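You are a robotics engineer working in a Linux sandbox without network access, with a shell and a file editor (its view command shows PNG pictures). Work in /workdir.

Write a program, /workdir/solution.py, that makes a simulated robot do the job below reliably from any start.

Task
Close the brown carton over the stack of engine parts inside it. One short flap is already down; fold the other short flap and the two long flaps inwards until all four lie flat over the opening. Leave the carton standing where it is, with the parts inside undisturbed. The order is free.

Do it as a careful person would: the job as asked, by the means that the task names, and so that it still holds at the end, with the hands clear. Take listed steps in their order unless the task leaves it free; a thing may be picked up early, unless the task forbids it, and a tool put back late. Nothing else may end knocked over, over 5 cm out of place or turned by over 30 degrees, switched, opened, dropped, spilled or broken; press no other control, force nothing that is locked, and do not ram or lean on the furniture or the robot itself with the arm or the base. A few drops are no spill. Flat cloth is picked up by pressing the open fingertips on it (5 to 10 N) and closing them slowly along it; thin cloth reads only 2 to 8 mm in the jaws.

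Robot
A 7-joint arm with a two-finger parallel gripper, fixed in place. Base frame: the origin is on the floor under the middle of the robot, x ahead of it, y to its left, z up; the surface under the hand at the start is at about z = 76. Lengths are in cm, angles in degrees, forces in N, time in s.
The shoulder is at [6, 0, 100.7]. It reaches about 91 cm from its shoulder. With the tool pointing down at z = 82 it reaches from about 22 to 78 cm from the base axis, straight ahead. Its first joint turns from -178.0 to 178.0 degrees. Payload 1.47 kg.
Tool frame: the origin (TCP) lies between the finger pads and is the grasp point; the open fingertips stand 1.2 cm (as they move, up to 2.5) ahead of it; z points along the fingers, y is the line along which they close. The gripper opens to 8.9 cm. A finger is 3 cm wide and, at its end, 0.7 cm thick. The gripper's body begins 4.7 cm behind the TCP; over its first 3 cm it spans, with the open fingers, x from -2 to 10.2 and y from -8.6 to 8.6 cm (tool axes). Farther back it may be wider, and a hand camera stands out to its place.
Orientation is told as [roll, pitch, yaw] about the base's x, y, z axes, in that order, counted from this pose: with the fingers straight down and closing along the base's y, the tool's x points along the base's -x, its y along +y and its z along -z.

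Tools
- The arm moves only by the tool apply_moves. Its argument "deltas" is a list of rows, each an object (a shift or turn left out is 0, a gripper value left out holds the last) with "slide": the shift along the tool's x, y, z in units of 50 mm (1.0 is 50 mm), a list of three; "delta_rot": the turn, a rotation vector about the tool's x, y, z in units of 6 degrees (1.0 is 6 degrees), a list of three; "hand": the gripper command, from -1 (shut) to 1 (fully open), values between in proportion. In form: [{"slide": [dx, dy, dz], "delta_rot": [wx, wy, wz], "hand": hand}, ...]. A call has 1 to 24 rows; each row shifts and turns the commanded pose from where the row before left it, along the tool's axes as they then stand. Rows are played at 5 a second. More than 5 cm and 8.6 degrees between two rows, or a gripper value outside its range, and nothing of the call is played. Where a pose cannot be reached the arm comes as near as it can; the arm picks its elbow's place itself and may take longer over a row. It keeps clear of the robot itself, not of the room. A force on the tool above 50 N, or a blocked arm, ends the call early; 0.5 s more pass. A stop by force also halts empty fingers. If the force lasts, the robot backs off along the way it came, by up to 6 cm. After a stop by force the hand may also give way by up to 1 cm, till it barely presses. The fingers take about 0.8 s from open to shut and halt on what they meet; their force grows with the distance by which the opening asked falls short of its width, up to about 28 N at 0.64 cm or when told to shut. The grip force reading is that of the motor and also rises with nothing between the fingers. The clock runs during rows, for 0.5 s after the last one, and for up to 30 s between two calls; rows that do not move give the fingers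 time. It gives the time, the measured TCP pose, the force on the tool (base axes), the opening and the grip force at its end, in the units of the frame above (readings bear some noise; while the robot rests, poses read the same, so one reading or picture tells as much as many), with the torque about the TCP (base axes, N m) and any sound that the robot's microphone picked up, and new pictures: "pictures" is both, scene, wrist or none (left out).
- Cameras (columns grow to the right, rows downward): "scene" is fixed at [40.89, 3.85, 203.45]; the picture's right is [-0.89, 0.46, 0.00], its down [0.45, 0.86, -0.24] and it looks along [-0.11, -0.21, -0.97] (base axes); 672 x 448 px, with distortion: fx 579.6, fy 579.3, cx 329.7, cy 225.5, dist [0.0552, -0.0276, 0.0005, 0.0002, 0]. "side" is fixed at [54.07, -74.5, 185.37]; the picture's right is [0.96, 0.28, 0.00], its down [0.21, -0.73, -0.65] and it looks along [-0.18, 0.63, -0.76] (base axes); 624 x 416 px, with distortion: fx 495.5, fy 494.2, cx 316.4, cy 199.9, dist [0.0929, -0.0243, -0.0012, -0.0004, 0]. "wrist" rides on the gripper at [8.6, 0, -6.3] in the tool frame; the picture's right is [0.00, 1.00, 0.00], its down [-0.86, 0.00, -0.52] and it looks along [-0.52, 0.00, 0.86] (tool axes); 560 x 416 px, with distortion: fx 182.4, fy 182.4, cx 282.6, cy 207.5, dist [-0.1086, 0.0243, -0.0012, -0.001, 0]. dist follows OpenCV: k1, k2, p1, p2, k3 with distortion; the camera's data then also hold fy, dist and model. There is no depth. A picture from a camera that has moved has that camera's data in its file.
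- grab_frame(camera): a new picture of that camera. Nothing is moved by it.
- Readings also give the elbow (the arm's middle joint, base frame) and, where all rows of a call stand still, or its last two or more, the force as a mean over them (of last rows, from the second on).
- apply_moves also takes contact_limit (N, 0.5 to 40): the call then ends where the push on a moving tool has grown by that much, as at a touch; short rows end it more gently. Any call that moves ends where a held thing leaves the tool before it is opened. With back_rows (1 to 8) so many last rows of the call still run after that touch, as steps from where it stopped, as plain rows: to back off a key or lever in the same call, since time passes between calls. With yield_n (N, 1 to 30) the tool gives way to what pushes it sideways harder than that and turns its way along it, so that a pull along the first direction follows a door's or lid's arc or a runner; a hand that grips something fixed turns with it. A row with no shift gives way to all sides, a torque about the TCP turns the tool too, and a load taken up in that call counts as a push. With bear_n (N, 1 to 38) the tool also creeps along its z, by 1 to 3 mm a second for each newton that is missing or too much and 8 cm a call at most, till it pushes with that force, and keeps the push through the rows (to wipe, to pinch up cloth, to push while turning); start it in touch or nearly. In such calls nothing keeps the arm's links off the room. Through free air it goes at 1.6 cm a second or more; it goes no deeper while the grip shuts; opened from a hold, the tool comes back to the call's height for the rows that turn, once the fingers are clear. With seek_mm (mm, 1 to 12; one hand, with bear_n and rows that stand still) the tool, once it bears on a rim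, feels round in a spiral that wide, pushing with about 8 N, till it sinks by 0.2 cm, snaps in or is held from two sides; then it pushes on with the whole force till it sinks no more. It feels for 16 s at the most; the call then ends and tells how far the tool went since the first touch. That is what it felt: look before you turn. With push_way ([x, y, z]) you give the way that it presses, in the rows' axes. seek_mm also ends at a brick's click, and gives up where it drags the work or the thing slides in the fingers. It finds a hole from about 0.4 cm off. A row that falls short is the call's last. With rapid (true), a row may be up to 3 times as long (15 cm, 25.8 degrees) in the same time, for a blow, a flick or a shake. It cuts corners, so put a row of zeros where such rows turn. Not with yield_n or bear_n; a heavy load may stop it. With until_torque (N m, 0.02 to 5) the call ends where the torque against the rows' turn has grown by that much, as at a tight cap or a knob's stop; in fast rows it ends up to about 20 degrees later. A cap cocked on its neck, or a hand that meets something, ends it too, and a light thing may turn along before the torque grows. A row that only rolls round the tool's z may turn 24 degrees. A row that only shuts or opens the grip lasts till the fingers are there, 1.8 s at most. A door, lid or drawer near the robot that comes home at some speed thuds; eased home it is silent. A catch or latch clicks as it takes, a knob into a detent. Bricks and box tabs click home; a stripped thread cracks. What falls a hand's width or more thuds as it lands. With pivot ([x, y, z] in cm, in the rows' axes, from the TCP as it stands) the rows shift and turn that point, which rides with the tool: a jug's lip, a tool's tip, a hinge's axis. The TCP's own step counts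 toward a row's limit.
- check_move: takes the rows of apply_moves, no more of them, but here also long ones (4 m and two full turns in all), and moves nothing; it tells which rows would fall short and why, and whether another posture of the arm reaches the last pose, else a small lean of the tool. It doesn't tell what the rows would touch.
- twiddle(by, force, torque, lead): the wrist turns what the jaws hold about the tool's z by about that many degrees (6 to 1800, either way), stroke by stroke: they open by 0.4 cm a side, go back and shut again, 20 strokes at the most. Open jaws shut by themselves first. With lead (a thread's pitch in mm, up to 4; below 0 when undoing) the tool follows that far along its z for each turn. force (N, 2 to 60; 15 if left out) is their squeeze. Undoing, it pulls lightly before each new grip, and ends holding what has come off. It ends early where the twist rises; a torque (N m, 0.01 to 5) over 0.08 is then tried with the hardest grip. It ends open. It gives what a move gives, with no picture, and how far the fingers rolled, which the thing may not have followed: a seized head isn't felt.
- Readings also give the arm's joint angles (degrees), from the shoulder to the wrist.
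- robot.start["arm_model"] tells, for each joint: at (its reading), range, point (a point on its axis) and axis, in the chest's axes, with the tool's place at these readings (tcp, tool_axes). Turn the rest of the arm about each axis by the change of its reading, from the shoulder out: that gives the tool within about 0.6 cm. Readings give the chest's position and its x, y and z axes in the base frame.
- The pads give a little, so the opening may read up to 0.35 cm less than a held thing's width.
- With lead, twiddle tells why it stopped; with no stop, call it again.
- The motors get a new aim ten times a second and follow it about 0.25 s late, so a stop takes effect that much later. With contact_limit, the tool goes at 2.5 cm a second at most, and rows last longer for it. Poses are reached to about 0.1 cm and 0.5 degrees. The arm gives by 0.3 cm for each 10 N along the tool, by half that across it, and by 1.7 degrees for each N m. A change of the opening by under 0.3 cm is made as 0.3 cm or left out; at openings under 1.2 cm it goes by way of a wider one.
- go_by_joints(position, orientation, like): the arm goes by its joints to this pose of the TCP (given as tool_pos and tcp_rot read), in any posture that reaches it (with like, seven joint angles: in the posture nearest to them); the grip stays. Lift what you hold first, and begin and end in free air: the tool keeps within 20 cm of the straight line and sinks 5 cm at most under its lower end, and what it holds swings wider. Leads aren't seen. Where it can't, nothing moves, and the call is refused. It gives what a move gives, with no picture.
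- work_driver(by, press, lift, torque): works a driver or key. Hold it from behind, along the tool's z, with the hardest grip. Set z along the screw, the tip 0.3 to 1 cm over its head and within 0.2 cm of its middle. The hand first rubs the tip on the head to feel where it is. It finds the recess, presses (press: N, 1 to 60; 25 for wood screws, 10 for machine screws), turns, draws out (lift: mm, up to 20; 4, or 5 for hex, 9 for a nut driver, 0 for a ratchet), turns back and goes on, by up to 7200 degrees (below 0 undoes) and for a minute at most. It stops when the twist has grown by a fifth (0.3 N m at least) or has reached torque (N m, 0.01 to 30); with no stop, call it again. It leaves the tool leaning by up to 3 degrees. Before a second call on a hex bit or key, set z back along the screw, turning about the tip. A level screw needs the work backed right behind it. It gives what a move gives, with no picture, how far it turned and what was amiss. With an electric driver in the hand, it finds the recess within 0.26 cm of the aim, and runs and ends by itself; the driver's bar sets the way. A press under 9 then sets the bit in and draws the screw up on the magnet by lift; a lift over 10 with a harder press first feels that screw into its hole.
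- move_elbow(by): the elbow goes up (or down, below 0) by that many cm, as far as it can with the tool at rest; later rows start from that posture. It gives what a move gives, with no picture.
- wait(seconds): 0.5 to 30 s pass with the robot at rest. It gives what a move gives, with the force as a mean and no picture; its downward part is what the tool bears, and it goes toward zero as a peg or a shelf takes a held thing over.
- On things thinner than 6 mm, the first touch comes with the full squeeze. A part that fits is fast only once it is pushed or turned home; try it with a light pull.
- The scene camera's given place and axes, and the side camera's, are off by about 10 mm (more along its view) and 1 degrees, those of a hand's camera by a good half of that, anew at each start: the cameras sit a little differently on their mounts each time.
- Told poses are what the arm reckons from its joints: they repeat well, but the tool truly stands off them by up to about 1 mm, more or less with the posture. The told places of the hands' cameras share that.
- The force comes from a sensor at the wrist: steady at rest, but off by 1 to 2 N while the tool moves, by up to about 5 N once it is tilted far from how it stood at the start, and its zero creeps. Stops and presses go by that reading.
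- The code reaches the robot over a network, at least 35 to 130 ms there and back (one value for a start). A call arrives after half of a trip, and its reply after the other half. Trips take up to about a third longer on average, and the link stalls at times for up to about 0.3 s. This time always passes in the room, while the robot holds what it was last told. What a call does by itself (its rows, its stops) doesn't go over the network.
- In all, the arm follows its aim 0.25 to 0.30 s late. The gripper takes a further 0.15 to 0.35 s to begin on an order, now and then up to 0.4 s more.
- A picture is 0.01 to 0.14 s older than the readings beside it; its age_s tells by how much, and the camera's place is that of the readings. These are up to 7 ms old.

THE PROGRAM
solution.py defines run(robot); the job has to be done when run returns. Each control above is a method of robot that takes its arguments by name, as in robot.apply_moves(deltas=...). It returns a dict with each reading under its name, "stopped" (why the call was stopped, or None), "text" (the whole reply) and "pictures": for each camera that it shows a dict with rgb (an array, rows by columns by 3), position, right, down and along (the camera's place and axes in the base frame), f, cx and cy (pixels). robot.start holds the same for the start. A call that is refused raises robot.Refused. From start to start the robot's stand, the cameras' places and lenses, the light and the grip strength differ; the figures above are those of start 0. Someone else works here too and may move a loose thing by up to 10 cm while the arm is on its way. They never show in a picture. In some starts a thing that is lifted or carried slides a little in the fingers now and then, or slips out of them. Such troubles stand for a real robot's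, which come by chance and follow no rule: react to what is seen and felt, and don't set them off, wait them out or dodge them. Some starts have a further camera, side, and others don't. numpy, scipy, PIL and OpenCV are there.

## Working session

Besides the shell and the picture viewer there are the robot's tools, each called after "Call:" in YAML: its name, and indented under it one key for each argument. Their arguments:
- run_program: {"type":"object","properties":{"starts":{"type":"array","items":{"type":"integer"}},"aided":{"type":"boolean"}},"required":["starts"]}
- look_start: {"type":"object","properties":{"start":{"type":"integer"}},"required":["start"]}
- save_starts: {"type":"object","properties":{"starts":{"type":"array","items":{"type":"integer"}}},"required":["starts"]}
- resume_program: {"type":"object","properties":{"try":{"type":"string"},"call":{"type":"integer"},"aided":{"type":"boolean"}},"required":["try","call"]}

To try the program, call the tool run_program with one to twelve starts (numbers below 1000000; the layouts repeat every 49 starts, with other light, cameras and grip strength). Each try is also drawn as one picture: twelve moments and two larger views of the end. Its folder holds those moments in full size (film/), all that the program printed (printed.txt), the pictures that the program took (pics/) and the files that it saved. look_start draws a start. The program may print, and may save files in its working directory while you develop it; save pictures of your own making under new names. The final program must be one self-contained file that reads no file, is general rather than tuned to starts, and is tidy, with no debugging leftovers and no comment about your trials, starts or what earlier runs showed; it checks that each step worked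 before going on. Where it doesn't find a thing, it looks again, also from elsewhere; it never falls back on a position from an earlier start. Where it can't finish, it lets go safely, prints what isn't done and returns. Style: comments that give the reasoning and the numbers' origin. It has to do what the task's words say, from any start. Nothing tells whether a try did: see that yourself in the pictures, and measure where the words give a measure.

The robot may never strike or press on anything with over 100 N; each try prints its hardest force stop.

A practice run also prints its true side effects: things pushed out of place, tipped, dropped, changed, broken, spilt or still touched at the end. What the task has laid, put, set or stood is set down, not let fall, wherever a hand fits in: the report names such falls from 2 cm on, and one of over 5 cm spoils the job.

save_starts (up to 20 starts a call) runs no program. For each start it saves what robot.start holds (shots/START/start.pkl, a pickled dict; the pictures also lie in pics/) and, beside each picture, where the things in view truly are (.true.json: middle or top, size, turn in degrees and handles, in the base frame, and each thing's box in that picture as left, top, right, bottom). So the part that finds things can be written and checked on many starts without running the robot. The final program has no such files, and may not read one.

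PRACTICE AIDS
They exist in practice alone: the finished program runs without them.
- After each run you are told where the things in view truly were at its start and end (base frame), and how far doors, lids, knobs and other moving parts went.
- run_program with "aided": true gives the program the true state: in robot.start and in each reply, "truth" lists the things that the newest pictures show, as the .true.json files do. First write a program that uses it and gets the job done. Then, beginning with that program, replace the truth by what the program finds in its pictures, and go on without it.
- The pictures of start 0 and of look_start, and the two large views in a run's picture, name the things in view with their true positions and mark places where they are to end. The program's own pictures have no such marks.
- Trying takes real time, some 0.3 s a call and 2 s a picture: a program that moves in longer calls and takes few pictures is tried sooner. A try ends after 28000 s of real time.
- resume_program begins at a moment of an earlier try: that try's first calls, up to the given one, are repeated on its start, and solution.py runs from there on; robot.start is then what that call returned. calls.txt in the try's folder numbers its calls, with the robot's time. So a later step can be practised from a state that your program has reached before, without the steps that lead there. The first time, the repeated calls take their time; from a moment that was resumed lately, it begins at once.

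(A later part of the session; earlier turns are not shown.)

```bash
cd /workdir; cat > tab.py <<'E'
import pickle,json,numpy as np,glob
for s in range(60):
    try: d=pickle.load(open(f'shots/{s}/start.pkl','rb'))
    except: continue
    T={}
    for f in glob.glob(f'shots/{s}/pics/*.true.json'):
        for t in json.load(open(f))['things']: T[t['name']]=t
    print(s,d['tool_pos'],d['tcp_rot'],list(d['pictures']),d['chest position'],d['joint angles'])
    for n,t in sorted(T.items()):
        if 'pivot' in t:
            print('    ',n,t['pivot'],t['axis'],t['now'],t['shut_open'],'L/2=%.1f'%np.linalg.norm(np.subtract(t['centre'],t['pivot'])))
        else: print('    ',t)
E
python3 tab.py
```

```text
0 [31.99, -1.95, 134.23] [0.0, 0.0, 0.0] ['scene', 'wrist', 'side'] [0.01, -0.01, 100.7] [-109.1, -33.7, 37.7, 57.9, 35.7, 144.5, 133.9]
     back carton flap [56.8, -10.1, 108.5] [-0.97, 0.23, 0.0] 180.3 [0.0, 200.0] L/2=6.0
     front carton flap [51.2, -33.9, 108.5] [0.97, -0.23, 0.0] 180.3 [0.0, 200.0] L/2=6.0
     left carton flap [34.5, -17.5, 108.1] [-0.23, -0.97, 0.0] 110.0 [0.0, 200.0] L/2=6.4
1 [30.01, 11.13, 130.42] [0.0, 0.0, 0.0] ['scene', 'wrist', 'side'] [0.0, 0.01, 100.71] [67.0, -24.4, -22.6, 77.6, -11.2, 124.5, -140.2]
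     back carton flap [56.8, -5.1, 108.5] [-0.97, 0.23, 0.0] 180.4 [0.0, 200.0] L/2=6.0
     front carton flap [51.2, -28.9, 108.5] [0.97, -0.23, 0.0] 180.4 [0.0, 200.0] L/2=6.0
     left carton flap [34.5, -12.5, 108.1] [-0.23, -0.97, 0.0] 97.7 [0.0, 200.0] L/2=6.4
2 [21.28, -23.94, 130.38] [0.0, 0.0, 0.0] ['scene', 'wrist', 'side'] [0.01, 0.02, 100.7] [-47.7, -18.1, -6.1, 75.6, -2.2, 122.3, 125.3]
     back carton flap [61.8, -10.1, 108.5] [-0.97, 0.23, 0.0] 180.3 [0.0, 200.0] L/2=6.0
     front carton flap [56.2, -33.9, 108.5] [0.97, -0.23, 0.0] 180.3 [0.0, 200.0] L/2=6.0
     left carton flap [39.5, -17.5, 108.1] [-0.23, -0.97, 0.0] 110.0 [0.0, 200.0] L/2=6.4
3 [31.99, 1.05, 130.4] [0.0, 0.0, 0.0] ['scene', 'wrist', 'side'] [-0.01, 0.0, 100.7] [81.1, -34.7, -33.3, 76.4, -24.5, 131.0, -143.9]
     back carton flap [66.8, -5.1, 108.5] [-0.97, 0.23, 0.0] 180.3 [0.0, 200.0] L/2=6.0
     front carton flap [61.2, -28.9, 108.5] [0.97, -0.23, 0.0] 180.3 [0.0, 200.0] L/2=6.0
     left carton flap [44.5, -12.5, 108.1] [-0.23, -0.97, 0.0] 110.0 [0.0, 200.0] L/2=6.4
4 [24.5, -20.67, 133.84] [0.0, 0.0, 0.0] ['scene', 'wrist', 'side'] [-0.01, 0.01, 100.71] [-43.5, -12.0, -3.3, 61.7, -0.8, 130.3, 132.8]
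     back carton flap [61.8, -0.1, 108.5] [-0.97, 0.23, 0.0] 180.3 [0.0, 200.0] L/2=6.0
     front carton flap [56.2, -23.9, 108.5] [0.97, -0.23, 0.0] 180.3 [0.0, 200.0] L/2=6.0
     left carton flap [39.5, -7.5, 108.1] [-0.23, -0.97, 0.0] 110.0 [0.0, 200.0] L/2=6.4
5 [22.19, -23.16, 133.68] [-0.1, -0.1, -0.1] ['scene', 'wrist', 'side'] [0.0, 0.01, 100.7] [-53.8, -11.7, -0.9, 61.9, -0.2, 129.6, 125.3]
     back carton flap [61.8, -5.1, 108.5] [-0.97, 0.23, 0.0] 180.3 [0.0, 200.0] L/2=6.0
     front carton flap [56.2, -28.9, 108.5] [0.97, -0.23, 0.0] 180.3 [0.0, 200.0] L/2=6.0
     left carton flap [39.5, -12.5, 108.1] [-0.23, -0.97, 0.0] 110.0 [0.0, 200.0] L/2=6.4
6 [30.99, -8.18, 132.73] [0.0, 0.0, -0.1] ['scene', 'wrist', 'side'] [0.0, 0.01, 100.69] [-42.9, -18.0, 14.7, 69.0, 5.7, 128.3, 154.7]
     back carton flap [56.8, -10.1, 108.5] [-0.97, 0.23, 0.0] 180.3 [0.0, 200.0] L/2=6.0
     front carton flap [51.2, -33.9, 108.5] [0.97, -0.23, 0.0] 180.3 [0.0, 200.0] L/2=6.0
     left carton flap [34.5, -17.5, 108.1] [-0.23, -0.97, 0.0] 110.0 [0.0, 200.0] L/2=6.4
7 [31.16, -7.61, 130.39] [0.0, 0.0, 0.1] ['scene', 'wrist', 'side'] [0.0, 0.0, 100.7] [-42.0, -22.5, 14.0, 78.2, 6.4, 123.6, 154.4]
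     back carton flap [56.8, -5.1, 108.5] [-0.97, 0.23, 0.0] 180.4 [0.0, 200.0] L/2=6.0
     front carton flap [51.2, -28.9, 108.5] [0.97, -0.23, 0.0] 180.4 [0.0, 200.0] L/2=6.0
     left carton flap [34.5, -12.5, 108.1] [-0.23, -0.97, 0.0] 97.7 [0.0, 200.0] L/2=6.4
     right carton flap [73.5, -21.5, 108.1] [0.23, 0.97, 0.0] -0.0 [0.0, 200.0] L/2=6.5
8 [22.74, -22.57, 130.38] [0.0, 0.0, 0.0] ['scene', 'wrist', 'side'] [-0.01, 0.02, 100.7] [-42.9, -18.6, -6.5, 76.0, -2.4, 122.5, 129.6]
     back carton flap [61.8, -10.1, 108.5] [-0.97, 0.23, 0.0] 180.3 [0.0, 200.0] L/2=6.0
     front carton flap [56.2, -33.9, 108.5] [0.97, -0.23, 0.0] 180.3 [0.0, 200.0] L/2=6.0
     left carton flap [39.5, -17.5, 108.1] [-0.23, -0.97, 0.0] 110.0 [0.0, 200.0] L/2=6.4
9 [29.49, -12.63, 130.38] [0.0, 0.0, 0.0] ['scene', 'wrist', 'side'] [0.01, 0.0, 100.7] [-38.9, -21.0, 6.1, 77.9, 2.6, 122.9, 148.3]
     back carton flap [66.8, -5.1, 108.5] [-0.97, 0.22, 0.0] 180.3 [0.0, 200.0] L/2=6.0
     front carton flap [61.2, -28.9, 108.5] [0.97, -0.22, 0.0] 180.3 [0.0, 200.0] L/2=6.0
     left carton flap [44.5, -12.5, 108.1] [-0.22, -0.97, 0.0] 110.0 [0.0, 200.0] L/2=6.4
10 [27.15, -17.04, 132.5] [0.0, 0.0, 0.0] ['scene', 'wrist', 'side'] [-0.01, -0.01, 100.71] [-33.3, -16.1, -3.5, 68.9, -1.2, 127.2, 142.7]
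     back carton flap [61.8, -0.1, 108.5] [-0.97, 0.23, 0.0] 180.3 [0.0, 200.0] L/2=6.0
     front carton flap [56.2, -23.9, 108.5] [0.97, -0.23, 0.0] 180.3 [0.0, 200.0] L/2=6.0
     left carton flap [39.5, -7.5, 108.1] [-0.23, -0.97, 0.0] 110.0 [0.0, 200.0] L/2=6.4
11 [31.58, -5.34, 130.41] [0.0, 0.0, 0.0] ['scene', 'wrist', 'side'] [0.02, 0.02, 100.71] [-42.5, -23.3, 16.8, 78.3, 7.9, 123.9, 157.4]
     back carton flap [61.8, -5.1, 108.5] [-0.97, 0.22, 0.0] 180.3 [0.0, 200.0] L/2=6.0
     front carton flap [56.2, -28.9, 108.5] [0.97, -0.22, 0.0] 180.3 [0.0, 200.0] L/2=6.0
     left carton flap [39.5, -12.5, 108.1] [-0.22, -0.97, 0.0] 110.0 [0.0, 200.0] L/2=6.4
12 [28.77, -14.0, 130.39] [0.0, 0.0, 0.0] ['scene', 'wrist', 'side'] [-0.01, -0.0, 100.69] [-37.1, -20.6, 3.2, 77.7, 1.4, 122.9, 146.6]
     back carton flap [56.8, -10.1, 108.5] [-0.97, 0.22, 0.0] 180.3 [0.0, 200.0] L/2=6.0
     front carton flap [51.2, -33.9, 108.5] [0.97, -0.22, 0.0] 180.3 [0.0, 200.0] L/2=6.0
     left carton flap [34.5, -17.5, 108.1] [-0.22, -0.97, 0.0] 110.0 [0.0, 200.0] L/2=6.4
13 [32.0, -2.05, 130.37] [0.0, 0.0, 0.0] ['scene', 'wrist', 'side'] [-0.0, 0.01, 100.71] [60.3, -30.2, -30.6, 77.3, -18.9, 127.8, -158.6]
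     back carton flap [56.8, -5.1, 108.5] [-0.97, 0.23, 0.0] 180.4 [0.0, 200.0] L/2=6.0
     front carton flap [51.2, -28.9, 108.5] [0.97, -0.23, 0.0] 180.4 [0.0, 200.0] L/2=6.0
     left carton flap [34.5, -12.5, 108.1] [-0.23, -0.97, 0.0] 97.7 [0.0, 200.0] L/2=6.4
14 [20.75, -24.37, 130.38] [0.0, 0.0, 0.0] ['scene', 'wrist', 'side'] [-0.02, -0.01, 100.69] [-59.0, -17.7, 0.2, 75.3, 0.1, 122.4, 121.1]
     back carton flap [61.8, -10.1, 108.5] [-0.97, 0.23, 0.0] 180.3 [0.0, 200.0] L/2=6.0
     front carton flap [56.2, -33.9, 108.5] [0.97, -0.23, 0.0] 180.3 [0.0, 200.0] L/2=6.0
     left carton flap [39.5, -17.5, 108.1] [-0.23, -0.97, 0.0] 110.0 [0.0, 200.0] L/2=6.4
15 [21.31, -23.96, 130.42] [0.0, 0.0, 0.0] ['scene', 'wrist', 'side'] [-0.01, 0.0, 100.7] [-40.5, -18.2, -10.5, 75.4, -3.9, 122.6, 127.3]
     back carton flap [66.8, -5.1, 108.5] [-0.97, 0.23, 0.0] 180.3 [0.0, 200.0] L/2=6.0
     front carton flap [61.2, -28.9, 108.5] [0.97, -0.23, 0.0] 180.3 [0.0, 200.0] L/2=6.0
     left carton flap [44.5, -12.5, 108.1] [-0.23, -0.97, 0.0] 110.0 [0.0, 200.0] L/2=6.4
16 [25.87, -18.83, 130.32] [0.1, 0.2, -0.1] ['scene', 'wrist', 'side'] [-0.02, 0.01, 100.71] [-33.5, -19.7, -5.9, 76.9, -2.4, 122.8, 139.7]
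     back carton flap [61.8, -0.1, 108.5] [-0.97, 0.23, 0.0] 180.3 [0.0, 200.0] L/2=6.0
     front carton flap [56.2, -23.9, 108.5] [0.97, -0.23, 0.0] 180.3 [0.0, 200.0] L/2=6.0
     left carton flap [39.5, -7.5, 108.1] [-0.23, -0.97, 0.0] 110.0 [0.0, 200.0] L/2=6.4
17 [29.08, -13.46, 133.05] [0.0, 0.0, 0.0] ['scene', 'wrist', 'side'] [0.01, -0.01, 100.69] [-36.3, -15.7, 3.8, 67.1, 1.3, 128.6, 148.1]
     back carton flap [61.8, -5.1, 108.5] [-0.97, 0.23, 0.0] 180.3 [0.0, 200.0] L/2=6.0
     front carton flap [56.2, -28.9, 108.5] [0.97, -0.23, 0.0] 180.3 [0.0, 200.0] L/2=6.0
     left carton flap [39.5, -12.5, 108.1] [-0.23, -0.97, 0.0] 110.0 [0.0, 200.0] L/2=6.4
18 [17.12, -27.1, 130.35] [0.0, 0.0, 0.0] ['scene', 'wrist', 'side'] [0.0, -0.01, 100.7] [-60.3, -16.5, -4.8, 74.3, -1.6, 122.1, 114.2]
     back carton flap [56.8, -10.1, 108.5] [-0.97, 0.23, 0.0] 180.3 [0.0, 200.0] L/2=6.0
     front carton flap [51.2, -33.9, 108.5] [0.97, -0.23, 0.0] 180.3 [0.0, 200.0] L/2=6.0
     left carton flap [34.5, -17.5, 108.1] [-0.23, -0.97, 0.0] 110.0 [0.0, 200.0] L/2=6.4
19 [31.49, 5.95, 130.39] [-0.1, 0.0, 0.0] ['scene', 'wrist', 'side'] [0.02, -0.01, 100.69] [79.1, -30.3, -31.1, 77.1, -19.3, 127.9, -140.5]
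     back carton flap [56.8, -5.1, 108.5] [-0.97, 0.23, 0.0] 180.4 [0.0, 200.0] L/2=6.0
     front carton flap [51.2, -28.9, 108.5] [0.97, -0.23, 0.0] 180.4 [0.0, 200.0] L/2=6.0
     left carton flap [34.5, -12.5, 108.1] [-0.23, -0.97, 0.0] 97.7 [0.0, 200.0] L/2=6.4
20 [31.78, 3.97, 130.41] [0.0, -0.1, 0.0] ['scene', 'wrist', 'side'] [-0.01, 0.02, 100.71] [82.3, -32.8, -32.5, 76.7, -22.4, 129.5, -140.5]
     back carton flap [61.8, -10.1, 108.5] [-0.97, 0.23, 0.0] 180.3 [0.0, 200.0] L/2=6.0
     front carton flap [56.2, -33.9, 108.5] [0.97, -0.23, 0.0] 180.3 [0.0, 200.0] L/2=6.0
     left carton flap [39.5, -17.5, 108.1] [-0.23, -0.97, 0.0] 110.0 [0.0, 200.0] L/2=6.4
21 [31.78, -3.74, 130.38] [0.1, 0.0, 0.1] ['scene', 'wrist', 'side'] [0.01, -0.0, 100.7] [83.7, -39.7, -33.8, 75.2, -30.2, 135.2, -146.1]
     back carton flap [66.8, -5.1, 108.5] [-0.97, 0.23, 0.0] 180.3 [0.0, 200.0] L/2=6.0
     front carton flap [61.2, -28.9, 108.5] [0.97, -0.23, 0.0] 180.3 [0.0, 200.0] L/2=6.0
     left carton flap [44.5, -12.5, 108.1] [-0.23, -0.97, 0.0] 110.0 [0.0, 200.0] L/2=6.4
22 [21.14, -24.1, 130.39] [0.0, 0.0, 0.0] ['scene', 'wrist', 'side'] [-0.01, 0.0, 100.7] [-58.4, -17.8, 0.3, 75.4, 0.1, 122.3, 122.0]
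     back carton flap [61.8, -0.1, 108.5] [-0.97, 0.23, 0.0] 180.3 [0.0, 200.0] L/2=6.0
     front carton flap [56.2, -23.9, 108.5] [0.97, -0.23, 0.0] 180.3 [0.0, 200.0] L/2=6.0
     left carton flap [39.5, -7.5, 108.1] [-0.23, -0.97, 0.0] 110.0 [0.0, 200.0] L/2=6.4
23 [29.52, -12.45, 130.43] [0.0, -0.1, 0.0] ['scene', 'wrist', 'side'] [0.02, -0.01, 100.7] [-39.2, -21.1, 6.5, 77.8, 2.8, 123.0, 148.4]
     back carton flap [61.8, -5.1, 108.5] [-0.97, 0.22, 0.0] 180.3 [0.0, 200.0] L/2=6.0
     front carton flap [56.2, -28.9, 108.5] [0.97, -0.22, 0.0] 180.3 [0.0, 200.0] L/2=6.0
     left carton flap [39.5, -12.5, 108.1] [-0.22, -0.97, 0.0] 110.0 [0.0, 200.0] L/2=6.4
24 [27.38, -16.66, 130.41] [0.0, 0.0, 0.0] ['scene', 'wrist', 'side'] [-0.02, -0.01, 100.7] [-31.0, -20.1, -4.1, 77.3, -1.7, 122.8, 144.2]
     back carton flap [56.8, -5.1, 108.5] [-0.97, 0.23, 0.0] 180.4 [0.0, 200.0] L/2=6.0
     front carton flap [51.2, -28.9, 108.5] [0.97, -0.23, 0.0] 180.4 [0.0, 200.0] L/2=6.0
     left carton flap [34.5, -12.5, 108.1] [-0.23, -0.97, 0.0] 97.7 [0.0, 200.0] L/2=6.4
25 [31.51, 5.79, 130.39] [0.0, 0.0, 0.0] ['scene', 'wrist', 'side'] [-0.01, 0.01, 100.71] [78.8, -30.4, -31.1, 77.1, -19.3, 127.9, -140.8]
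     back carton flap [61.8, -10.1, 108.5] [-0.97, 0.23, 0.0] 180.3 [0.0, 200.0] L/2=6.0
     front carton flap [56.2, -33.9, 108.5] [0.97, -0.23, 0.0] 180.3 [0.0, 200.0] L/2=6.0
     left carton flap [39.5, -17.5, 108.1] [-0.23, -0.97, 0.0] 110.0 [0.0, 200.0] L/2=6.4
26 [29.45, -12.65, 130.4] [0.0, 0.0, 0.1] ['scene', 'wrist', 'side'] [-0.02, -0.0, 100.71] [-38.2, -20.9, 5.7, 77.8, 2.4, 123.0, 148.3]
     back carton flap [66.8, -5.1, 108.5] [-0.97, 0.23, 0.0] 180.3 [0.0, 200.0] L/2=6.0
     front carton flap [61.2, -28.9, 108.5] [0.97, -0.23, 0.0] 180.3 [0.0, 200.0] L/2=6.0
     left carton flap [44.5, -12.5, 108.1] [-0.23, -0.97, 0.0] 110.0 [0.0, 200.0] L/2=6.4
27 [31.58, -5.39, 132.45] [0.1, -0.2, 0.2] ['scene', 'wrist', 'side'] [-0.01, -0.01, 100.69] [-105.5, -34.9, 35.9, 67.3, 30.5, 138.1, 128.7]
     back carton flap [61.8, -0.1, 108.5] [-0.97, 0.23, 0.0] 180.3 [0.0, 200.0] L/2=6.0
     front carton flap [56.2, -23.9, 108.5] [0.97, -0.23, 0.0] 180.3 [0.0, 200.0] L/2=6.0
     left carton flap [39.5, -7.5, 108.1] [-0.23, -0.97, 0.0] 110.0 [0.0, 200.0] L/2=6.4
28 [26.52, -17.89, 130.37] [0.1, 0.1, -0.1] ['scene', 'wrist', 'side'] [-0.0, -0.0, 100.69] [-34.1, -19.8, -4.2, 77.1, -1.6, 122.8, 141.1]
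     back carton flap [61.8, -5.1, 108.5] [-0.97, 0.22, 0.0] 180.3 [0.0, 200.0] L/2=6.0
     front carton flap [56.2, -28.9, 108.5] [0.97, -0.22, 0.0] 180.3 [0.0, 200.0] L/2=6.0
     left carton flap [39.5, -12.5, 108.1] [-0.22, -0.97, 0.0] 110.0 [0.0, 200.0] L/2=6.4
29 [29.14, -13.23, 130.39] [-0.2, 0.0, 0.2] ['scene', 'wrist', 'side'] [-0.02, 0.01, 100.69] [-37.9, -20.9, 4.8, 77.9, 1.9, 122.9, 147.4]
     back carton flap [56.8, -5.1, 108.5] [-0.97, 0.23, 0.0] 180.4 [0.0, 200.0] L/2=6.0
     front carton flap [51.2, -28.9, 108.5] [0.97, -0.23, 0.0] 180.4 [0.0, 200.0] L/2=6.0
     left carton flap [34.5, -12.5, 108.1] [-0.23, -0.97, 0.0] 97.7 [0.0, 200.0] L/2=6.4
     right carton flap [73.5, -21.5, 108.1] [0.23, 0.97, 0.0] -0.0 [0.0, 200.0] L/2=6.5
30 [31.61, -5.39, 130.36] [0.0, 0.0, 0.0] ['scene', 'wrist', 'side'] [0.01, 0.01, 100.69] [-42.5, -23.3, 16.8, 78.3, 7.9, 123.9, 157.4]
     back carton flap [61.8, -10.1, 108.5] [-0.97, 0.22, 0.0] 180.3 [0.0, 200.0] L/2=6.0
     front carton flap [56.2, -33.9, 108.5] [0.97, -0.22, 0.0] 180.3 [0.0, 200.0] L/2=6.0
     left carton flap [39.5, -17.5, 108.1] [-0.22, -0.97, 0.0] 110.0 [0.0, 200.0] L/2=6.4
31 [26.24, -18.46, 130.4] [0.1, -0.1, 0.1] ['scene', 'wrist', 'side'] [0.01, -0.0, 100.69] [-33.9, -19.7, -5.1, 76.9, -1.9, 122.7, 140.2]
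     back carton flap [66.8, -5.1, 108.5] [-0.97, 0.23, 0.0] 180.3 [0.0, 200.0] L/2=6.0
     front carton flap [61.2, -28.9, 108.5] [0.97, -0.23, 0.0] 180.3 [0.0, 200.0] L/2=6.0
     left carton flap [44.5, -12.5, 108.1] [-0.23, -0.97, 0.0] 110.0 [0.0, 200.0] L/2=6.4
32 [22.88, -22.38, 130.41] [0.0, 0.0, 0.0] ['scene', 'wrist', 'side'] [-0.0, -0.01, 100.71] [-49.7, -18.5, -2.0, 76.0, -0.7, 122.5, 128.0]
     back carton flap [61.8, -0.1, 108.5] [-0.97, 0.23, 0.0] 180.3 [0.0, 200.0] L/2=6.0
     front carton flap [56.2, -23.9, 108.5] [0.97, -0.23, 0.0] 180.3 [0.0, 200.0] L/2=6.0
     left carton flap [39.5, -7.5, 108.1] [-0.23, -0.97, 0.0] 110.0 [0.0, 200.0] L/2=6.4
33 [29.58, 12.22, 130.39] [0.0, 0.0, -0.1] ['scene', 'wrist', 'side'] [-0.01, 0.0, 100.72] [63.3, -23.3, -19.8, 77.6, -9.3, 124.0, -140.1]
     back carton flap [61.8, -5.1, 108.5] [-0.97, 0.23, 0.0] 180.3 [0.0, 200.0] L/2=6.0
     front carton flap [56.2, -28.9, 108.5] [0.97, -0.23, 0.0] 180.3 [0.0, 200.0] L/2=6.0
     left carton flap [39.5, -12.5, 108.1] [-0.23, -0.97, 0.0] 110.0 [0.0, 200.0] L/2=6.4
34 [30.54, -9.71, 130.41] [0.0, 0.0, 0.0] ['scene', 'wrist', 'side'] [-0.02, -0.01, 100.72] [-40.6, -21.9, 10.8, 78.1, 4.8, 123.3, 152.1]
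     back carton flap [56.8, -5.1, 108.5] [-0.97, 0.23, 0.0] 180.4 [0.0, 200.0] L/2=6.0
     front carton flap [51.2, -28.9, 108.5] [0.97, -0.23, 0.0] 180.4 [0.0, 200.0] L/2=6.0
     left carton flap [34.5, -12.5, 108.1] [-0.23, -0.97, 0.0] 97.7 [0.0, 200.0] L/2=6.4
     right carton flap [73.5, -21.5, 108.1] [0.23, 0.97, 0.0] -0.0 [0.0, 200.0] L/2=6.5
35 [26.28, -18.36, 132.89] [0.0, 0.0, 0.0] ['scene', 'wrist', 'side'] [0.0, -0.01, 100.69] [-29.7, -15.1, -8.0, 66.8, -2.6, 128.1, 140.9]
     back carton flap [61.8, -10.1, 108.5] [-0.97, 0.22, 0.0] 180.3 [0.0, 200.0] L/2=6.0
     front carton flap [56.2, -33.9, 108.5] [0.97, -0.22, 0.0] 180.3 [0.0, 200.0] L/2=6.0
     left carton flap [39.5, -17.5, 108.1] [-0.22, -0.97, 0.0] 110.0 [0.0, 200.0] L/2=6.4
36 [30.75, 8.97, 133.26] [0.1, -0.1, 0.0] ['scene', 'wrist', 'side'] [0.01, 0.0, 100.7] [73.7, -20.7, -29.7, 66.3, -13.5, 130.9, -143.4]
     back carton flap [66.8, -5.1, 108.5] [-0.97, 0.23, 0.0] 180.3 [0.0, 200.0] L/2=6.0
     front carton flap [61.2, -28.9, 108.5] [0.97, -0.23, 0.0] 180.3 [0.0, 200.0] L/2=6.0
     left carton flap [44.5, -12.5, 108.1] [-0.23, -0.97, 0.0] 110.0 [0.0, 200.0] L/2=6.4
37 [32.02, -0.94, 130.38] [0.0, 0.0, 0.0] ['scene', 'wrist', 'side'] [-0.01, -0.01, 100.69] [-101.2, -42.5, 33.1, 74.3, 33.6, 138.1, 130.7]
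     back carton flap [61.8, -0.1, 108.5] [-0.97, 0.23, 0.0] 180.3 [0.0, 200.0] L/2=6.0
     front carton flap [56.2, -23.9, 108.5] [0.97, -0.23, 0.0] 180.3 [0.0, 200.0] L/2=6.0
     left carton flap [39.5, -7.5, 108.1] [-0.23, -0.97, 0.0] 110.0 [0.0, 200.0] L/2=6.4
38 [32.09, 1.59, 130.34] [-0.1, 0.1, 0.0] ['scene', 'wrist', 'side'] [0.01, -0.01, 100.7] [66.0, -29.4, -30.1, 77.4, -18.0, 127.4, -151.9]
     back carton flap [61.8, -5.1, 108.5] [-0.97, 0.23, 0.0] 180.3 [0.0, 200.0] L/2=6.0
     front carton flap [56.2, -28.9, 108.5] [0.97, -0.23, 0.0] 180.3 [0.0, 200.0] L/2=6.0
     left carton flap [39.5, -12.5, 108.1] [-0.23, -0.97, 0.0] 110.0 [0.0, 200.0] L/2=6.4
39 [19.91, -25.11, 130.4] [0.0, 0.0, 0.0] ['scene', 'wrist', 'side'] [0.02, 0.0, 100.71] [-60.9, -17.3, -0.1, 75.1, 0.0, 122.3, 119.0]
     back carton flap [61.8, -0.1, 108.5] [-0.97, 0.22, 0.0] 180.3 [0.0, 200.0] L/2=6.0
     front carton flap [56.2, -23.9, 108.5] [0.97, -0.22, 0.0] 180.3 [0.0, 200.0] L/2=6.0
     left carton flap [39.5, -7.5, 108.1] [-0.22, -0.97, 0.0] 110.0 [0.0, 200.0] L/2=6.4
40 [29.23, -13.11, 130.43] [-0.1, 0.0, 0.0] ['scene', 'wrist', 'side'] [-0.01, -0.01, 100.71] [-37.7, -20.9, 4.8, 77.8, 2.0, 122.9, 147.8]
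     back carton flap [61.8, -5.1, 108.5] [-0.97, 0.23, 0.0] 180.3 [0.0, 200.0] L/2=6.0
     front carton flap [56.2, -28.9, 108.5] [0.97, -0.23, 0.0] 180.3 [0.0, 200.0] L/2=6.0
     left carton flap [39.5, -12.5, 108.1] [-0.23, -0.97, 0.0] 110.0 [0.0, 200.0] L/2=6.4
41 [30.73, 9.03, 130.41] [0.0, 0.0, 0.0] ['scene', 'wrist', 'side'] [0.01, 0.01, 100.69] [71.9, -26.5, -26.7, 77.5, -14.2, 125.6, -140.7]
     back carton flap [61.8, -0.1, 108.5] [-0.97, 0.22, 0.0] 180.3 [0.0, 200.0] L/2=6.0
     front carton flap [56.2, -23.9, 108.5] [0.97, -0.22, 0.0] 180.3 [0.0, 200.0] L/2=6.0
     left carton flap [39.5, -7.5, 108.1] [-0.22, -0.97, 0.0] 110.0 [0.0, 200.0] L/2=6.4
42 [26.24, -18.45, 130.39] [0.0, 0.0, 0.0] ['scene', 'wrist', 'side'] [-0.0, 0.02, 100.69] [-33.8, -19.7, -5.1, 76.9, -2.0, 122.7, 140.3]
     back carton flap [61.8, -5.1, 108.5] [-0.97, 0.23, 0.0] 180.3 [0.0, 200.0] L/2=6.0
     front carton flap [56.2, -28.9, 108.5] [0.97, -0.23, 0.0] 180.3 [0.0, 200.0] L/2=6.0
     left carton flap [39.5, -12.5, 108.1] [-0.23, -0.97, 0.0] 110.0 [0.0, 200.0] L/2=6.4
43 [28.28, -15.04, 132.96] [0.0, 0.0, 0.0] ['scene', 'wrist', 'side'] [0.02, -0.01, 100.73] [-35.1, -15.5, 0.7, 67.2, 0.2, 128.3, 145.7]
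     back carton flap [61.8, -5.1, 108.5] [-0.97, 0.22, 0.0] 180.3 [0.0, 200.0] L/2=6.0
     front carton flap [56.2, -28.9, 108.5] [0.97, -0.22, 0.0] 180.3 [0.0, 200.0] L/2=6.0
     left carton flap [39.5, -12.5, 108.1] [-0.22, -0.97, 0.0] 110.0 [0.0, 200.0] L/2=6.4
44 [30.25, -10.74, 130.44] [-0.1, -0.1, 0.2] ['scene', 'wrist', 'side'] [0.0, 0.01, 100.71] [-37.8, -21.5, 8.0, 78.1, 3.5, 123.0, 151.3]
     back carton flap [61.8, -5.1, 108.5] [-0.97, 0.23, 0.0] 180.3 [0.0, 200.0] L/2=6.0
     front carton flap [56.2, -28.9, 108.5] [0.97, -0.23, 0.0] 180.3 [0.0, 200.0] L/2=6.0
     left carton flap [39.5, -12.5, 108.1] [-0.23, -0.97, 0.0] 110.0 [0.0, 200.0] L/2=6.4
45 [21.67, -23.62, 130.39] [-0.1, 0.0, 0.0] ['scene', 'wrist', 'side'] [-0.0, -0.01, 100.71] [-56.3, -18.0, -0.1, 75.6, 0.0, 122.3, 123.6]
     back carton flap [61.8, -5.1, 108.5] [-0.97, 0.23, 0.0] 180.3 [0.0, 200.0] L/2=6.0
     front carton flap [56.2, -28.9, 108.5] [0.97, -0.23, 0.0] 180.3 [0.0, 200.0] L/2=6.0
     left carton flap [39.5, -12.5, 108.1] [-0.23, -0.97, 0.0] 110.0 [0.0, 200.0] L/2=6.4
46 [31.34, -6.72, 130.42] [0.1, -0.1, 0.0] ['scene', 'wrist', 'side'] [0.0, -0.0, 100.69] [-96.5, -35.4, 33.9, 75.9, 25.8, 131.7, 129.9]
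     back carton flap [61.8, -5.1, 108.5] [-0.97, 0.23, 0.0] 180.3 [0.0, 200.0] L/2=6.0
     front carton flap [56.2, -28.9, 108.5] [0.97, -0.23, 0.0] 180.3 [0.0, 200.0] L/2=6.0
     left carton flap [39.5, -12.5, 108.1] [-0.23, -0.97, 0.0] 110.0 [0.0, 200.0] L/2=6.4
47 [31.91, 2.92, 130.41] [0.0, -0.1, 0.0] ['scene', 'wrist', 'side'] [0.01, 0.0, 100.71] [83.7, -34.1, -33.2, 76.5, -23.8, 130.5, -140.8]
     back carton flap [61.8, -5.1, 108.5] [-0.97, 0.23, 0.0] 180.3 [0.0, 200.0] L/2=6.0
     front carton flap [56.2, -28.9, 108.5] [0.97, -0.23, 0.0] 180.3 [0.0, 200.0] L/2=6.0
     left carton flap [39.5, -12.5, 108.1] [-0.23, -0.97, 0.0] 110.0 [0.0, 200.0] L/2=6.4
48 [31.6, -5.06, 130.37] [0.1, -0.1, -0.1] ['scene', 'wrist', 'side'] [-0.0, 0.01, 100.72] [-42.8, -23.6, 17.2, 78.4, 8.3, 123.9, 157.7]
     back carton flap [61.8, -5.1, 108.5] [-0.97, 0.23, 0.0] 180.3 [0.0, 200.0] L/2=6.0
     front carton flap [56.2, -28.9, 108.5] [0.97, -0.23, 0.0] 180.3 [0.0, 200.0] L/2=6.0
     left carton flap [39.5, -12.5, 108.1] [-0.23, -0.97, 0.0] 110.0 [0.0, 200.0] L/2=6.4
49 [27.55, -16.33, 130.42] [0.1, 0.0, 0.0] ['scene', 'wrist', 'side'] [-0.0, 0.01, 100.71] [-34.3, -20.1, -1.7, 77.3, -0.6, 122.8, 143.7]
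     back carton flap [56.8, -10.1, 108.5] [-0.97, 0.23, 0.0] 180.3 [0.0, 200.0] L/2=6.0
     front carton flap [51.2, -33.9, 108.5] [0.97, -0.23, 0.0] 180.3 [0.0, 200.0] L/2=6.0
     left carton flap [34.5, -17.5, 108.1] [-0.23, -0.97, 0.0] 110.0 [0.0, 200.0] L/2=6.4
50 [23.74, -21.47, 130.33] [0.1, -0.1, -0.1] ['scene', 'wrist', 'side'] [0.0, -0.01, 100.71] [-51.0, -18.8, 0.3, 76.4, 0.3, 122.5, 129.5]
     back carton flap [56.8, -5.1, 108.5] [-0.97, 0.23, 0.0] 180.4 [0.0, 200.0] L/2=6.0
     front carton flap [51.2, -28.9, 108.5] [0.97, -0.23, 0.0] 180.4 [0.0, 200.0] L/2=6.0
     left carton flap [34.5, -12.5, 108.1] [-0.23, -0.97, 0.0] 97.7 [0.0, 200.0] L/2=6.4
51 [32.01, -1.3, 130.41] [0.1, 0.0, 0.1] ['scene', 'wrist', 'side'] [-0.0, -0.01, 100.69] [61.5, -30.1, -30.5, 77.3, -18.7, 127.7, -157.2]
     back carton flap [61.8, -10.1, 108.5] [-0.97, 0.23, 0.0] 180.3 [0.0, 200.0] L/2=6.0
     front carton flap [56.2, -33.9, 108.5] [0.97, -0.23, 0.0] 180.3 [0.0, 200.0] L/2=6.0
     left carton flap [39.5, -17.5, 108.1] [-0.23, -0.97, 0.0] 110.0 [0.0, 200.0] L/2=6.4
52 [20.93, -24.23, 130.4] [0.0, 0.0, 0.0] ['scene', 'wrist', 'side'] [0.0, -0.01, 100.72] [-55.0, -17.8, -2.1, 75.4, -0.8, 122.3, 122.6]
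     back carton flap [66.8, -5.1, 108.5] [-0.97, 0.23, 0.0] 180.3 [0.0, 200.0] L/2=6.0
     front carton flap [61.2, -28.9, 108.5] [0.97, -0.23, 0.0] 180.3 [0.0, 200.0] L/2=6.0
     left carton flap [44.5, -12.5, 108.1] [-0.23, -0.97, 0.0] 110.0 [0.0, 200.0] L/2=6.4
53 [31.37, 6.63, 130.34] [0.0, 0.0, 0.1] ['scene', 'wrist', 'side'] [-0.01, 0.01, 100.71] [61.4, -25.7, -24.4, 78.0, -12.6, 125.1, -148.3]
     back carton flap [61.8, -0.1, 108.5] [-0.97, 0.22, 0.0] 180.3 [0.0, 200.0] L/2=6.0
     front carton flap [56.2, -23.9, 108.5] [0.97, -0.22, 0.0] 180.3 [0.0, 200.0] L/2=6.0
     left carton flap [39.5, -7.5, 108.1] [-0.22, -0.97, 0.0] 110.0 [0.0, 200.0] L/2=6.4
54 [30.66, 9.38, 130.39] [0.0, 0.0, -0.1] ['scene', 'wrist', 'side'] [-0.01, -0.01, 100.7] [71.5, -26.1, -26.2, 77.5, -13.9, 125.5, -140.4]
     back carton flap [61.8, -5.1, 108.5] [-0.97, 0.23, 0.0] 180.3 [0.0, 200.0] L/2=6.0
     front carton flap [56.2, -28.9, 108.5] [0.97, -0.23, 0.0] 180.3 [0.0, 200.0] L/2=6.0
     left carton flap [39.5, -12.5, 108.1] [-0.23, -0.97, 0.0] 110.0 [0.0, 200.0] L/2=6.4
55 [21.24, -23.94, 130.39] [0.0, -0.1, 0.0] ['scene', 'wrist', 'side'] [0.0, 0.01, 100.68] [-60.6, -17.9, 1.9, 75.5, 0.7, 122.3, 121.6]
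     back carton flap [56.8, -10.1, 108.5] [-0.97, 0.23, 0.0] 180.3 [0.0, 200.0] L/2=6.0
     front carton flap [51.2, -33.9, 108.5] [0.97, -0.23, 0.0] 180.3 [0.0, 200.0] L/2=6.0
     left carton flap [34.5, -17.5, 108.1] [-0.23, -0.97, 0.0] 110.0 [0.0, 200.0] L/2=6.4
56 [30.2, 10.59, 130.4] [0.0, -0.1, 0.0] ['scene', 'wrist', 'side'] [0.0, 0.01, 100.7] [62.2, -24.0, -20.9, 77.8, -10.1, 124.2, -142.9]
     back carton flap [56.8, -5.1, 108.5] [-0.97, 0.23, 0.0] 180.4 [0.0, 200.0] L/2=6.0
     front carton flap [51.2, -28.9, 108.5] [0.97, -0.23, 0.0] 180.4 [0.0, 200.0] L/2=6.0
     left carton flap [34.5, -12.5, 108.1] [-0.23, -0.97, 0.0] 97.7 [0.0, 200.0] L/2=6.4
57 [22.73, -22.55, 130.38] [0.0, 0.0, 0.0] ['scene', 'wrist', 'side'] [-0.0, 0.01, 100.69] [-51.1, -18.4, -1.4, 76.0, -0.6, 122.4, 127.2]
     back carton flap [61.8, -10.1, 108.5] [-0.97, 0.23, 0.0] 180.3 [0.0, 200.0] L/2=6.0
     front carton flap [56.2, -33.9, 108.5] [0.97, -0.23, 0.0] 180.3 [0.0, 200.0] L/2=6.0
     left carton flap [39.5, -17.5, 108.1] [-0.23, -0.97, 0.0] 110.0 [0.0, 200.0] L/2=6.4
58 [30.49, 9.82, 130.41] [0.0, 0.0, -0.1] ['scene', 'wrist', 'side'] [0.01, -0.03, 100.68] [68.1, -25.2, -24.4, 77.6, -12.4, 125.0, -141.3]
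     back carton flap [66.8, -5.1, 108.5] [-0.97, 0.23, 0.0] 180.3 [0.0, 200.0] L/2=6.0
     front carton flap [61.2, -28.9, 108.5] [0.97, -0.23, 0.0] 180.3 [0.0, 200.0] L/2=6.0
     left carton flap [44.5, -12.5, 108.1] [-0.23, -0.97, 0.0] 110.0 [0.0, 200.0] L/2=6.4
59 [27.95, 15.6, 130.45] [0.0, -0.1, -0.2] ['scene', 'wrist', 'side'] [-0.03, -0.0, 100.72] [52.3, -20.8, -9.8, 77.4, -4.2, 123.0, -139.0]
     back carton flap [61.8, -0.1, 108.5] [-0.97, 0.22, 0.0] 180.3 [0.0, 200.0] L/2=6.0
     front carton flap [56.2, -23.9, 108.5] [0.97, -0.22, 0.0] 180.3 [0.0, 200.0] L/2=6.0
     left carton flap [39.5, -7.5, 108.1] [-0.22, -0.97, 0.0] 110.0 [0.0, 200.0] L/2=6.4
```

```bash
cd /workdir; cat > mont.py <<'E'
import pickle,numpy as np,cv2,sys
cam=sys.argv[1]; ss=[int(a) for a in sys.argv[2:]]
ims=[]
for s in ss:
    d=pickle.load(open(f'shots/{s}/start.pkl','rb'))
    im=cv2.resize(d['pictures'][cam]['rgb'][...,::-1],(400,280),interpolation=cv2.INTER_AREA).copy()
    cv2.putText(im,str(s),(5,20),0,0.7,(0,255,255),2); ims.append(im)
while len(ims)%4: ims.append(ims[0]*0)
cv2.imwrite(f'm_{cam}.png',np.vstack([np.hstack(ims[i:i+4]) for i in range(0,len(ims),4)]))
E
python3 mont.py scene $(seq 1 16); python3 mont.py wrist $(seq 1 16); python3 - <<'E'
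import pickle
for s in range(0,60,3):
    d=pickle.load(open(f'shots/{s}/start.pkl','rb'))
    print(s,[(c,p['position'].tolist(),p['f'],p['rgb'].shape[:2]) for c,p in d['pictures'].items()])
E
```

```text
0 [('scene', [40.89, 3.85, 203.45], 579.6, (448, 672)), ('wrist', [23.36, -1.98, 140.58], 182.4, (416, 560)), ('side', [54.07, -74.5, 185.37], 495.5, (416, 624))]
3 [('scene', [27.33, -25.06, 206.52], 598.6, (448, 672)), ('wrist', [23.38, 1.06, 136.73], 182.4, (416, 560)), ('side', [102.96, -30.46, 180.5], 519.4, (416, 624))]
6 [('scene', [49.09, -49.19, 201.73], 492.8, (448, 672)), ('wrist', [22.39, -8.14, 139.08], 182.4, (416, 560)), ('side', [92.04, -0.91, 179.12], 497.6, (416, 624))]
9 [('scene', [70.09, -27.08, 203.08], 598.6, (448, 672)), ('wrist', [20.88, -12.67, 136.75], 182.4, (416, 560)), ('side', [83.08, 42.46, 166.02], 489.4, (416, 624))]
12 [('scene', [26.52, -54.2, 201.07], 592.7, (448, 672)), ('wrist', [20.2, -13.97, 136.79], 182.4, (416, 560)), ('side', [89.9, -11.02, 184.26], 456.6, (416, 624))]
15 [('scene', [41.62, 11.41, 203.3], 598.6, (448, 672)), ('wrist', [12.7, -23.94, 136.75], 182.4, (416, 560)), ('side', [109.98, -8.3, 172.66], 471.8, (416, 624))]
18 [('scene', [51.22, -27.78, 205.84], 598.6, (448, 672)), ('wrist', [8.49, -27.13, 136.71], 182.4, (416, 560)), ('side', [60.62, 42.53, 168.29], 531.4, (416, 624))]
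21 [('scene', [70.04, -30.42, 202.58], 598.6, (448, 672)), ('wrist', [23.16, -3.8, 136.72], 182.4, (416, 560)), ('side', [-7.14, -65.61, 169.55], 569.8, (416, 624))]
24 [('scene', [64.37, -13.95, 201.98], 598.6, (448, 672)), ('wrist', [18.75, -16.7, 136.75], 182.4, (416, 560)), ('side', [92.94, 43.34, 206.58], 569.8, (416, 624))]
27 [('scene', [53.49, -22.63, 206.29], 489.9, (448, 672)), ('wrist', [22.99, -5.41, 138.76], 182.4, (416, 560)), ('side', [88.92, 23.47, 179.86], 449.2, (416, 624))]
30 [('scene', [38.72, -29.73, 207.74], 589.0, (448, 672)), ('wrist', [23.01, -5.39, 136.72], 182.4, (416, 560)), ('side', [98.61, -60.82, 218.45], 569.8, (416, 624))]
33 [('scene', [59.17, -8.04, 203.4], 598.6, (448, 672)), ('wrist', [20.94, 12.25, 136.77], 182.4, (416, 560)), ('side', [72.22, -63.32, 178.97], 453.0, (416, 624))]
36 [('scene', [42.09, -39.47, 203.14], 598.6, (448, 672)), ('wrist', [22.13, 8.98, 139.57], 182.4, (416, 560)), ('side', [92.7, 23.03, 177.49], 456.8, (416, 624))]
39 [('scene', [32.82, -5.11, 208.09], 598.6, (448, 672)), ('wrist', [11.31, -25.1, 136.75], 182.4, (416, 560)), ('side', [89.84, -27.94, 187.77], 492.1, (416, 624))]
42 [('scene', [66.15, -34.18, 201.39], 598.6, (448, 672)), ('wrist', [17.64, -18.45, 136.72], 182.4, (416, 560)), ('side', [85.54, 33.64, 169.8], 481.4, (416, 624))]
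45 [('scene', [52.61, -24.73, 206.65], 468.4, (448, 672)), ('wrist', [13.07, -23.63, 136.75], 182.4, (416, 560)), ('side', [70.36, 77.09, 187.78], 569.8, (416, 624))]
48 [('scene', [37.09, -29.55, 207.37], 534.2, (448, 672)), ('wrist', [22.99, -5.05, 136.71], 182.4, (416, 560)), ('side', [89.32, 32.24, 166.99], 477.8, (416, 624))]
51 [('scene', [50.91, -19.87, 207.11], 598.6, (448, 672)), ('wrist', [23.37, -1.36, 136.75], 182.4, (416, 560)), ('side', [69.63, 42.64, 165.3], 500.5, (416, 624))]
54 [('scene', [57.76, -12.53, 204.73], 598.6, (448, 672)), ('wrist', [22.03, 9.41, 136.74], 182.4, (416, 560)), ('side', [92.37, -54.09, 171.64], 511.2, (416, 624))]
57 [('scene', [28.23, -27.94, 207.29], 598.6, (448, 672)), ('wrist', [14.12, -22.59, 136.73], 182.4, (416, 560)), ('side', [90.58, -60.94, 175.63], 480.5, (416, 624))]
```

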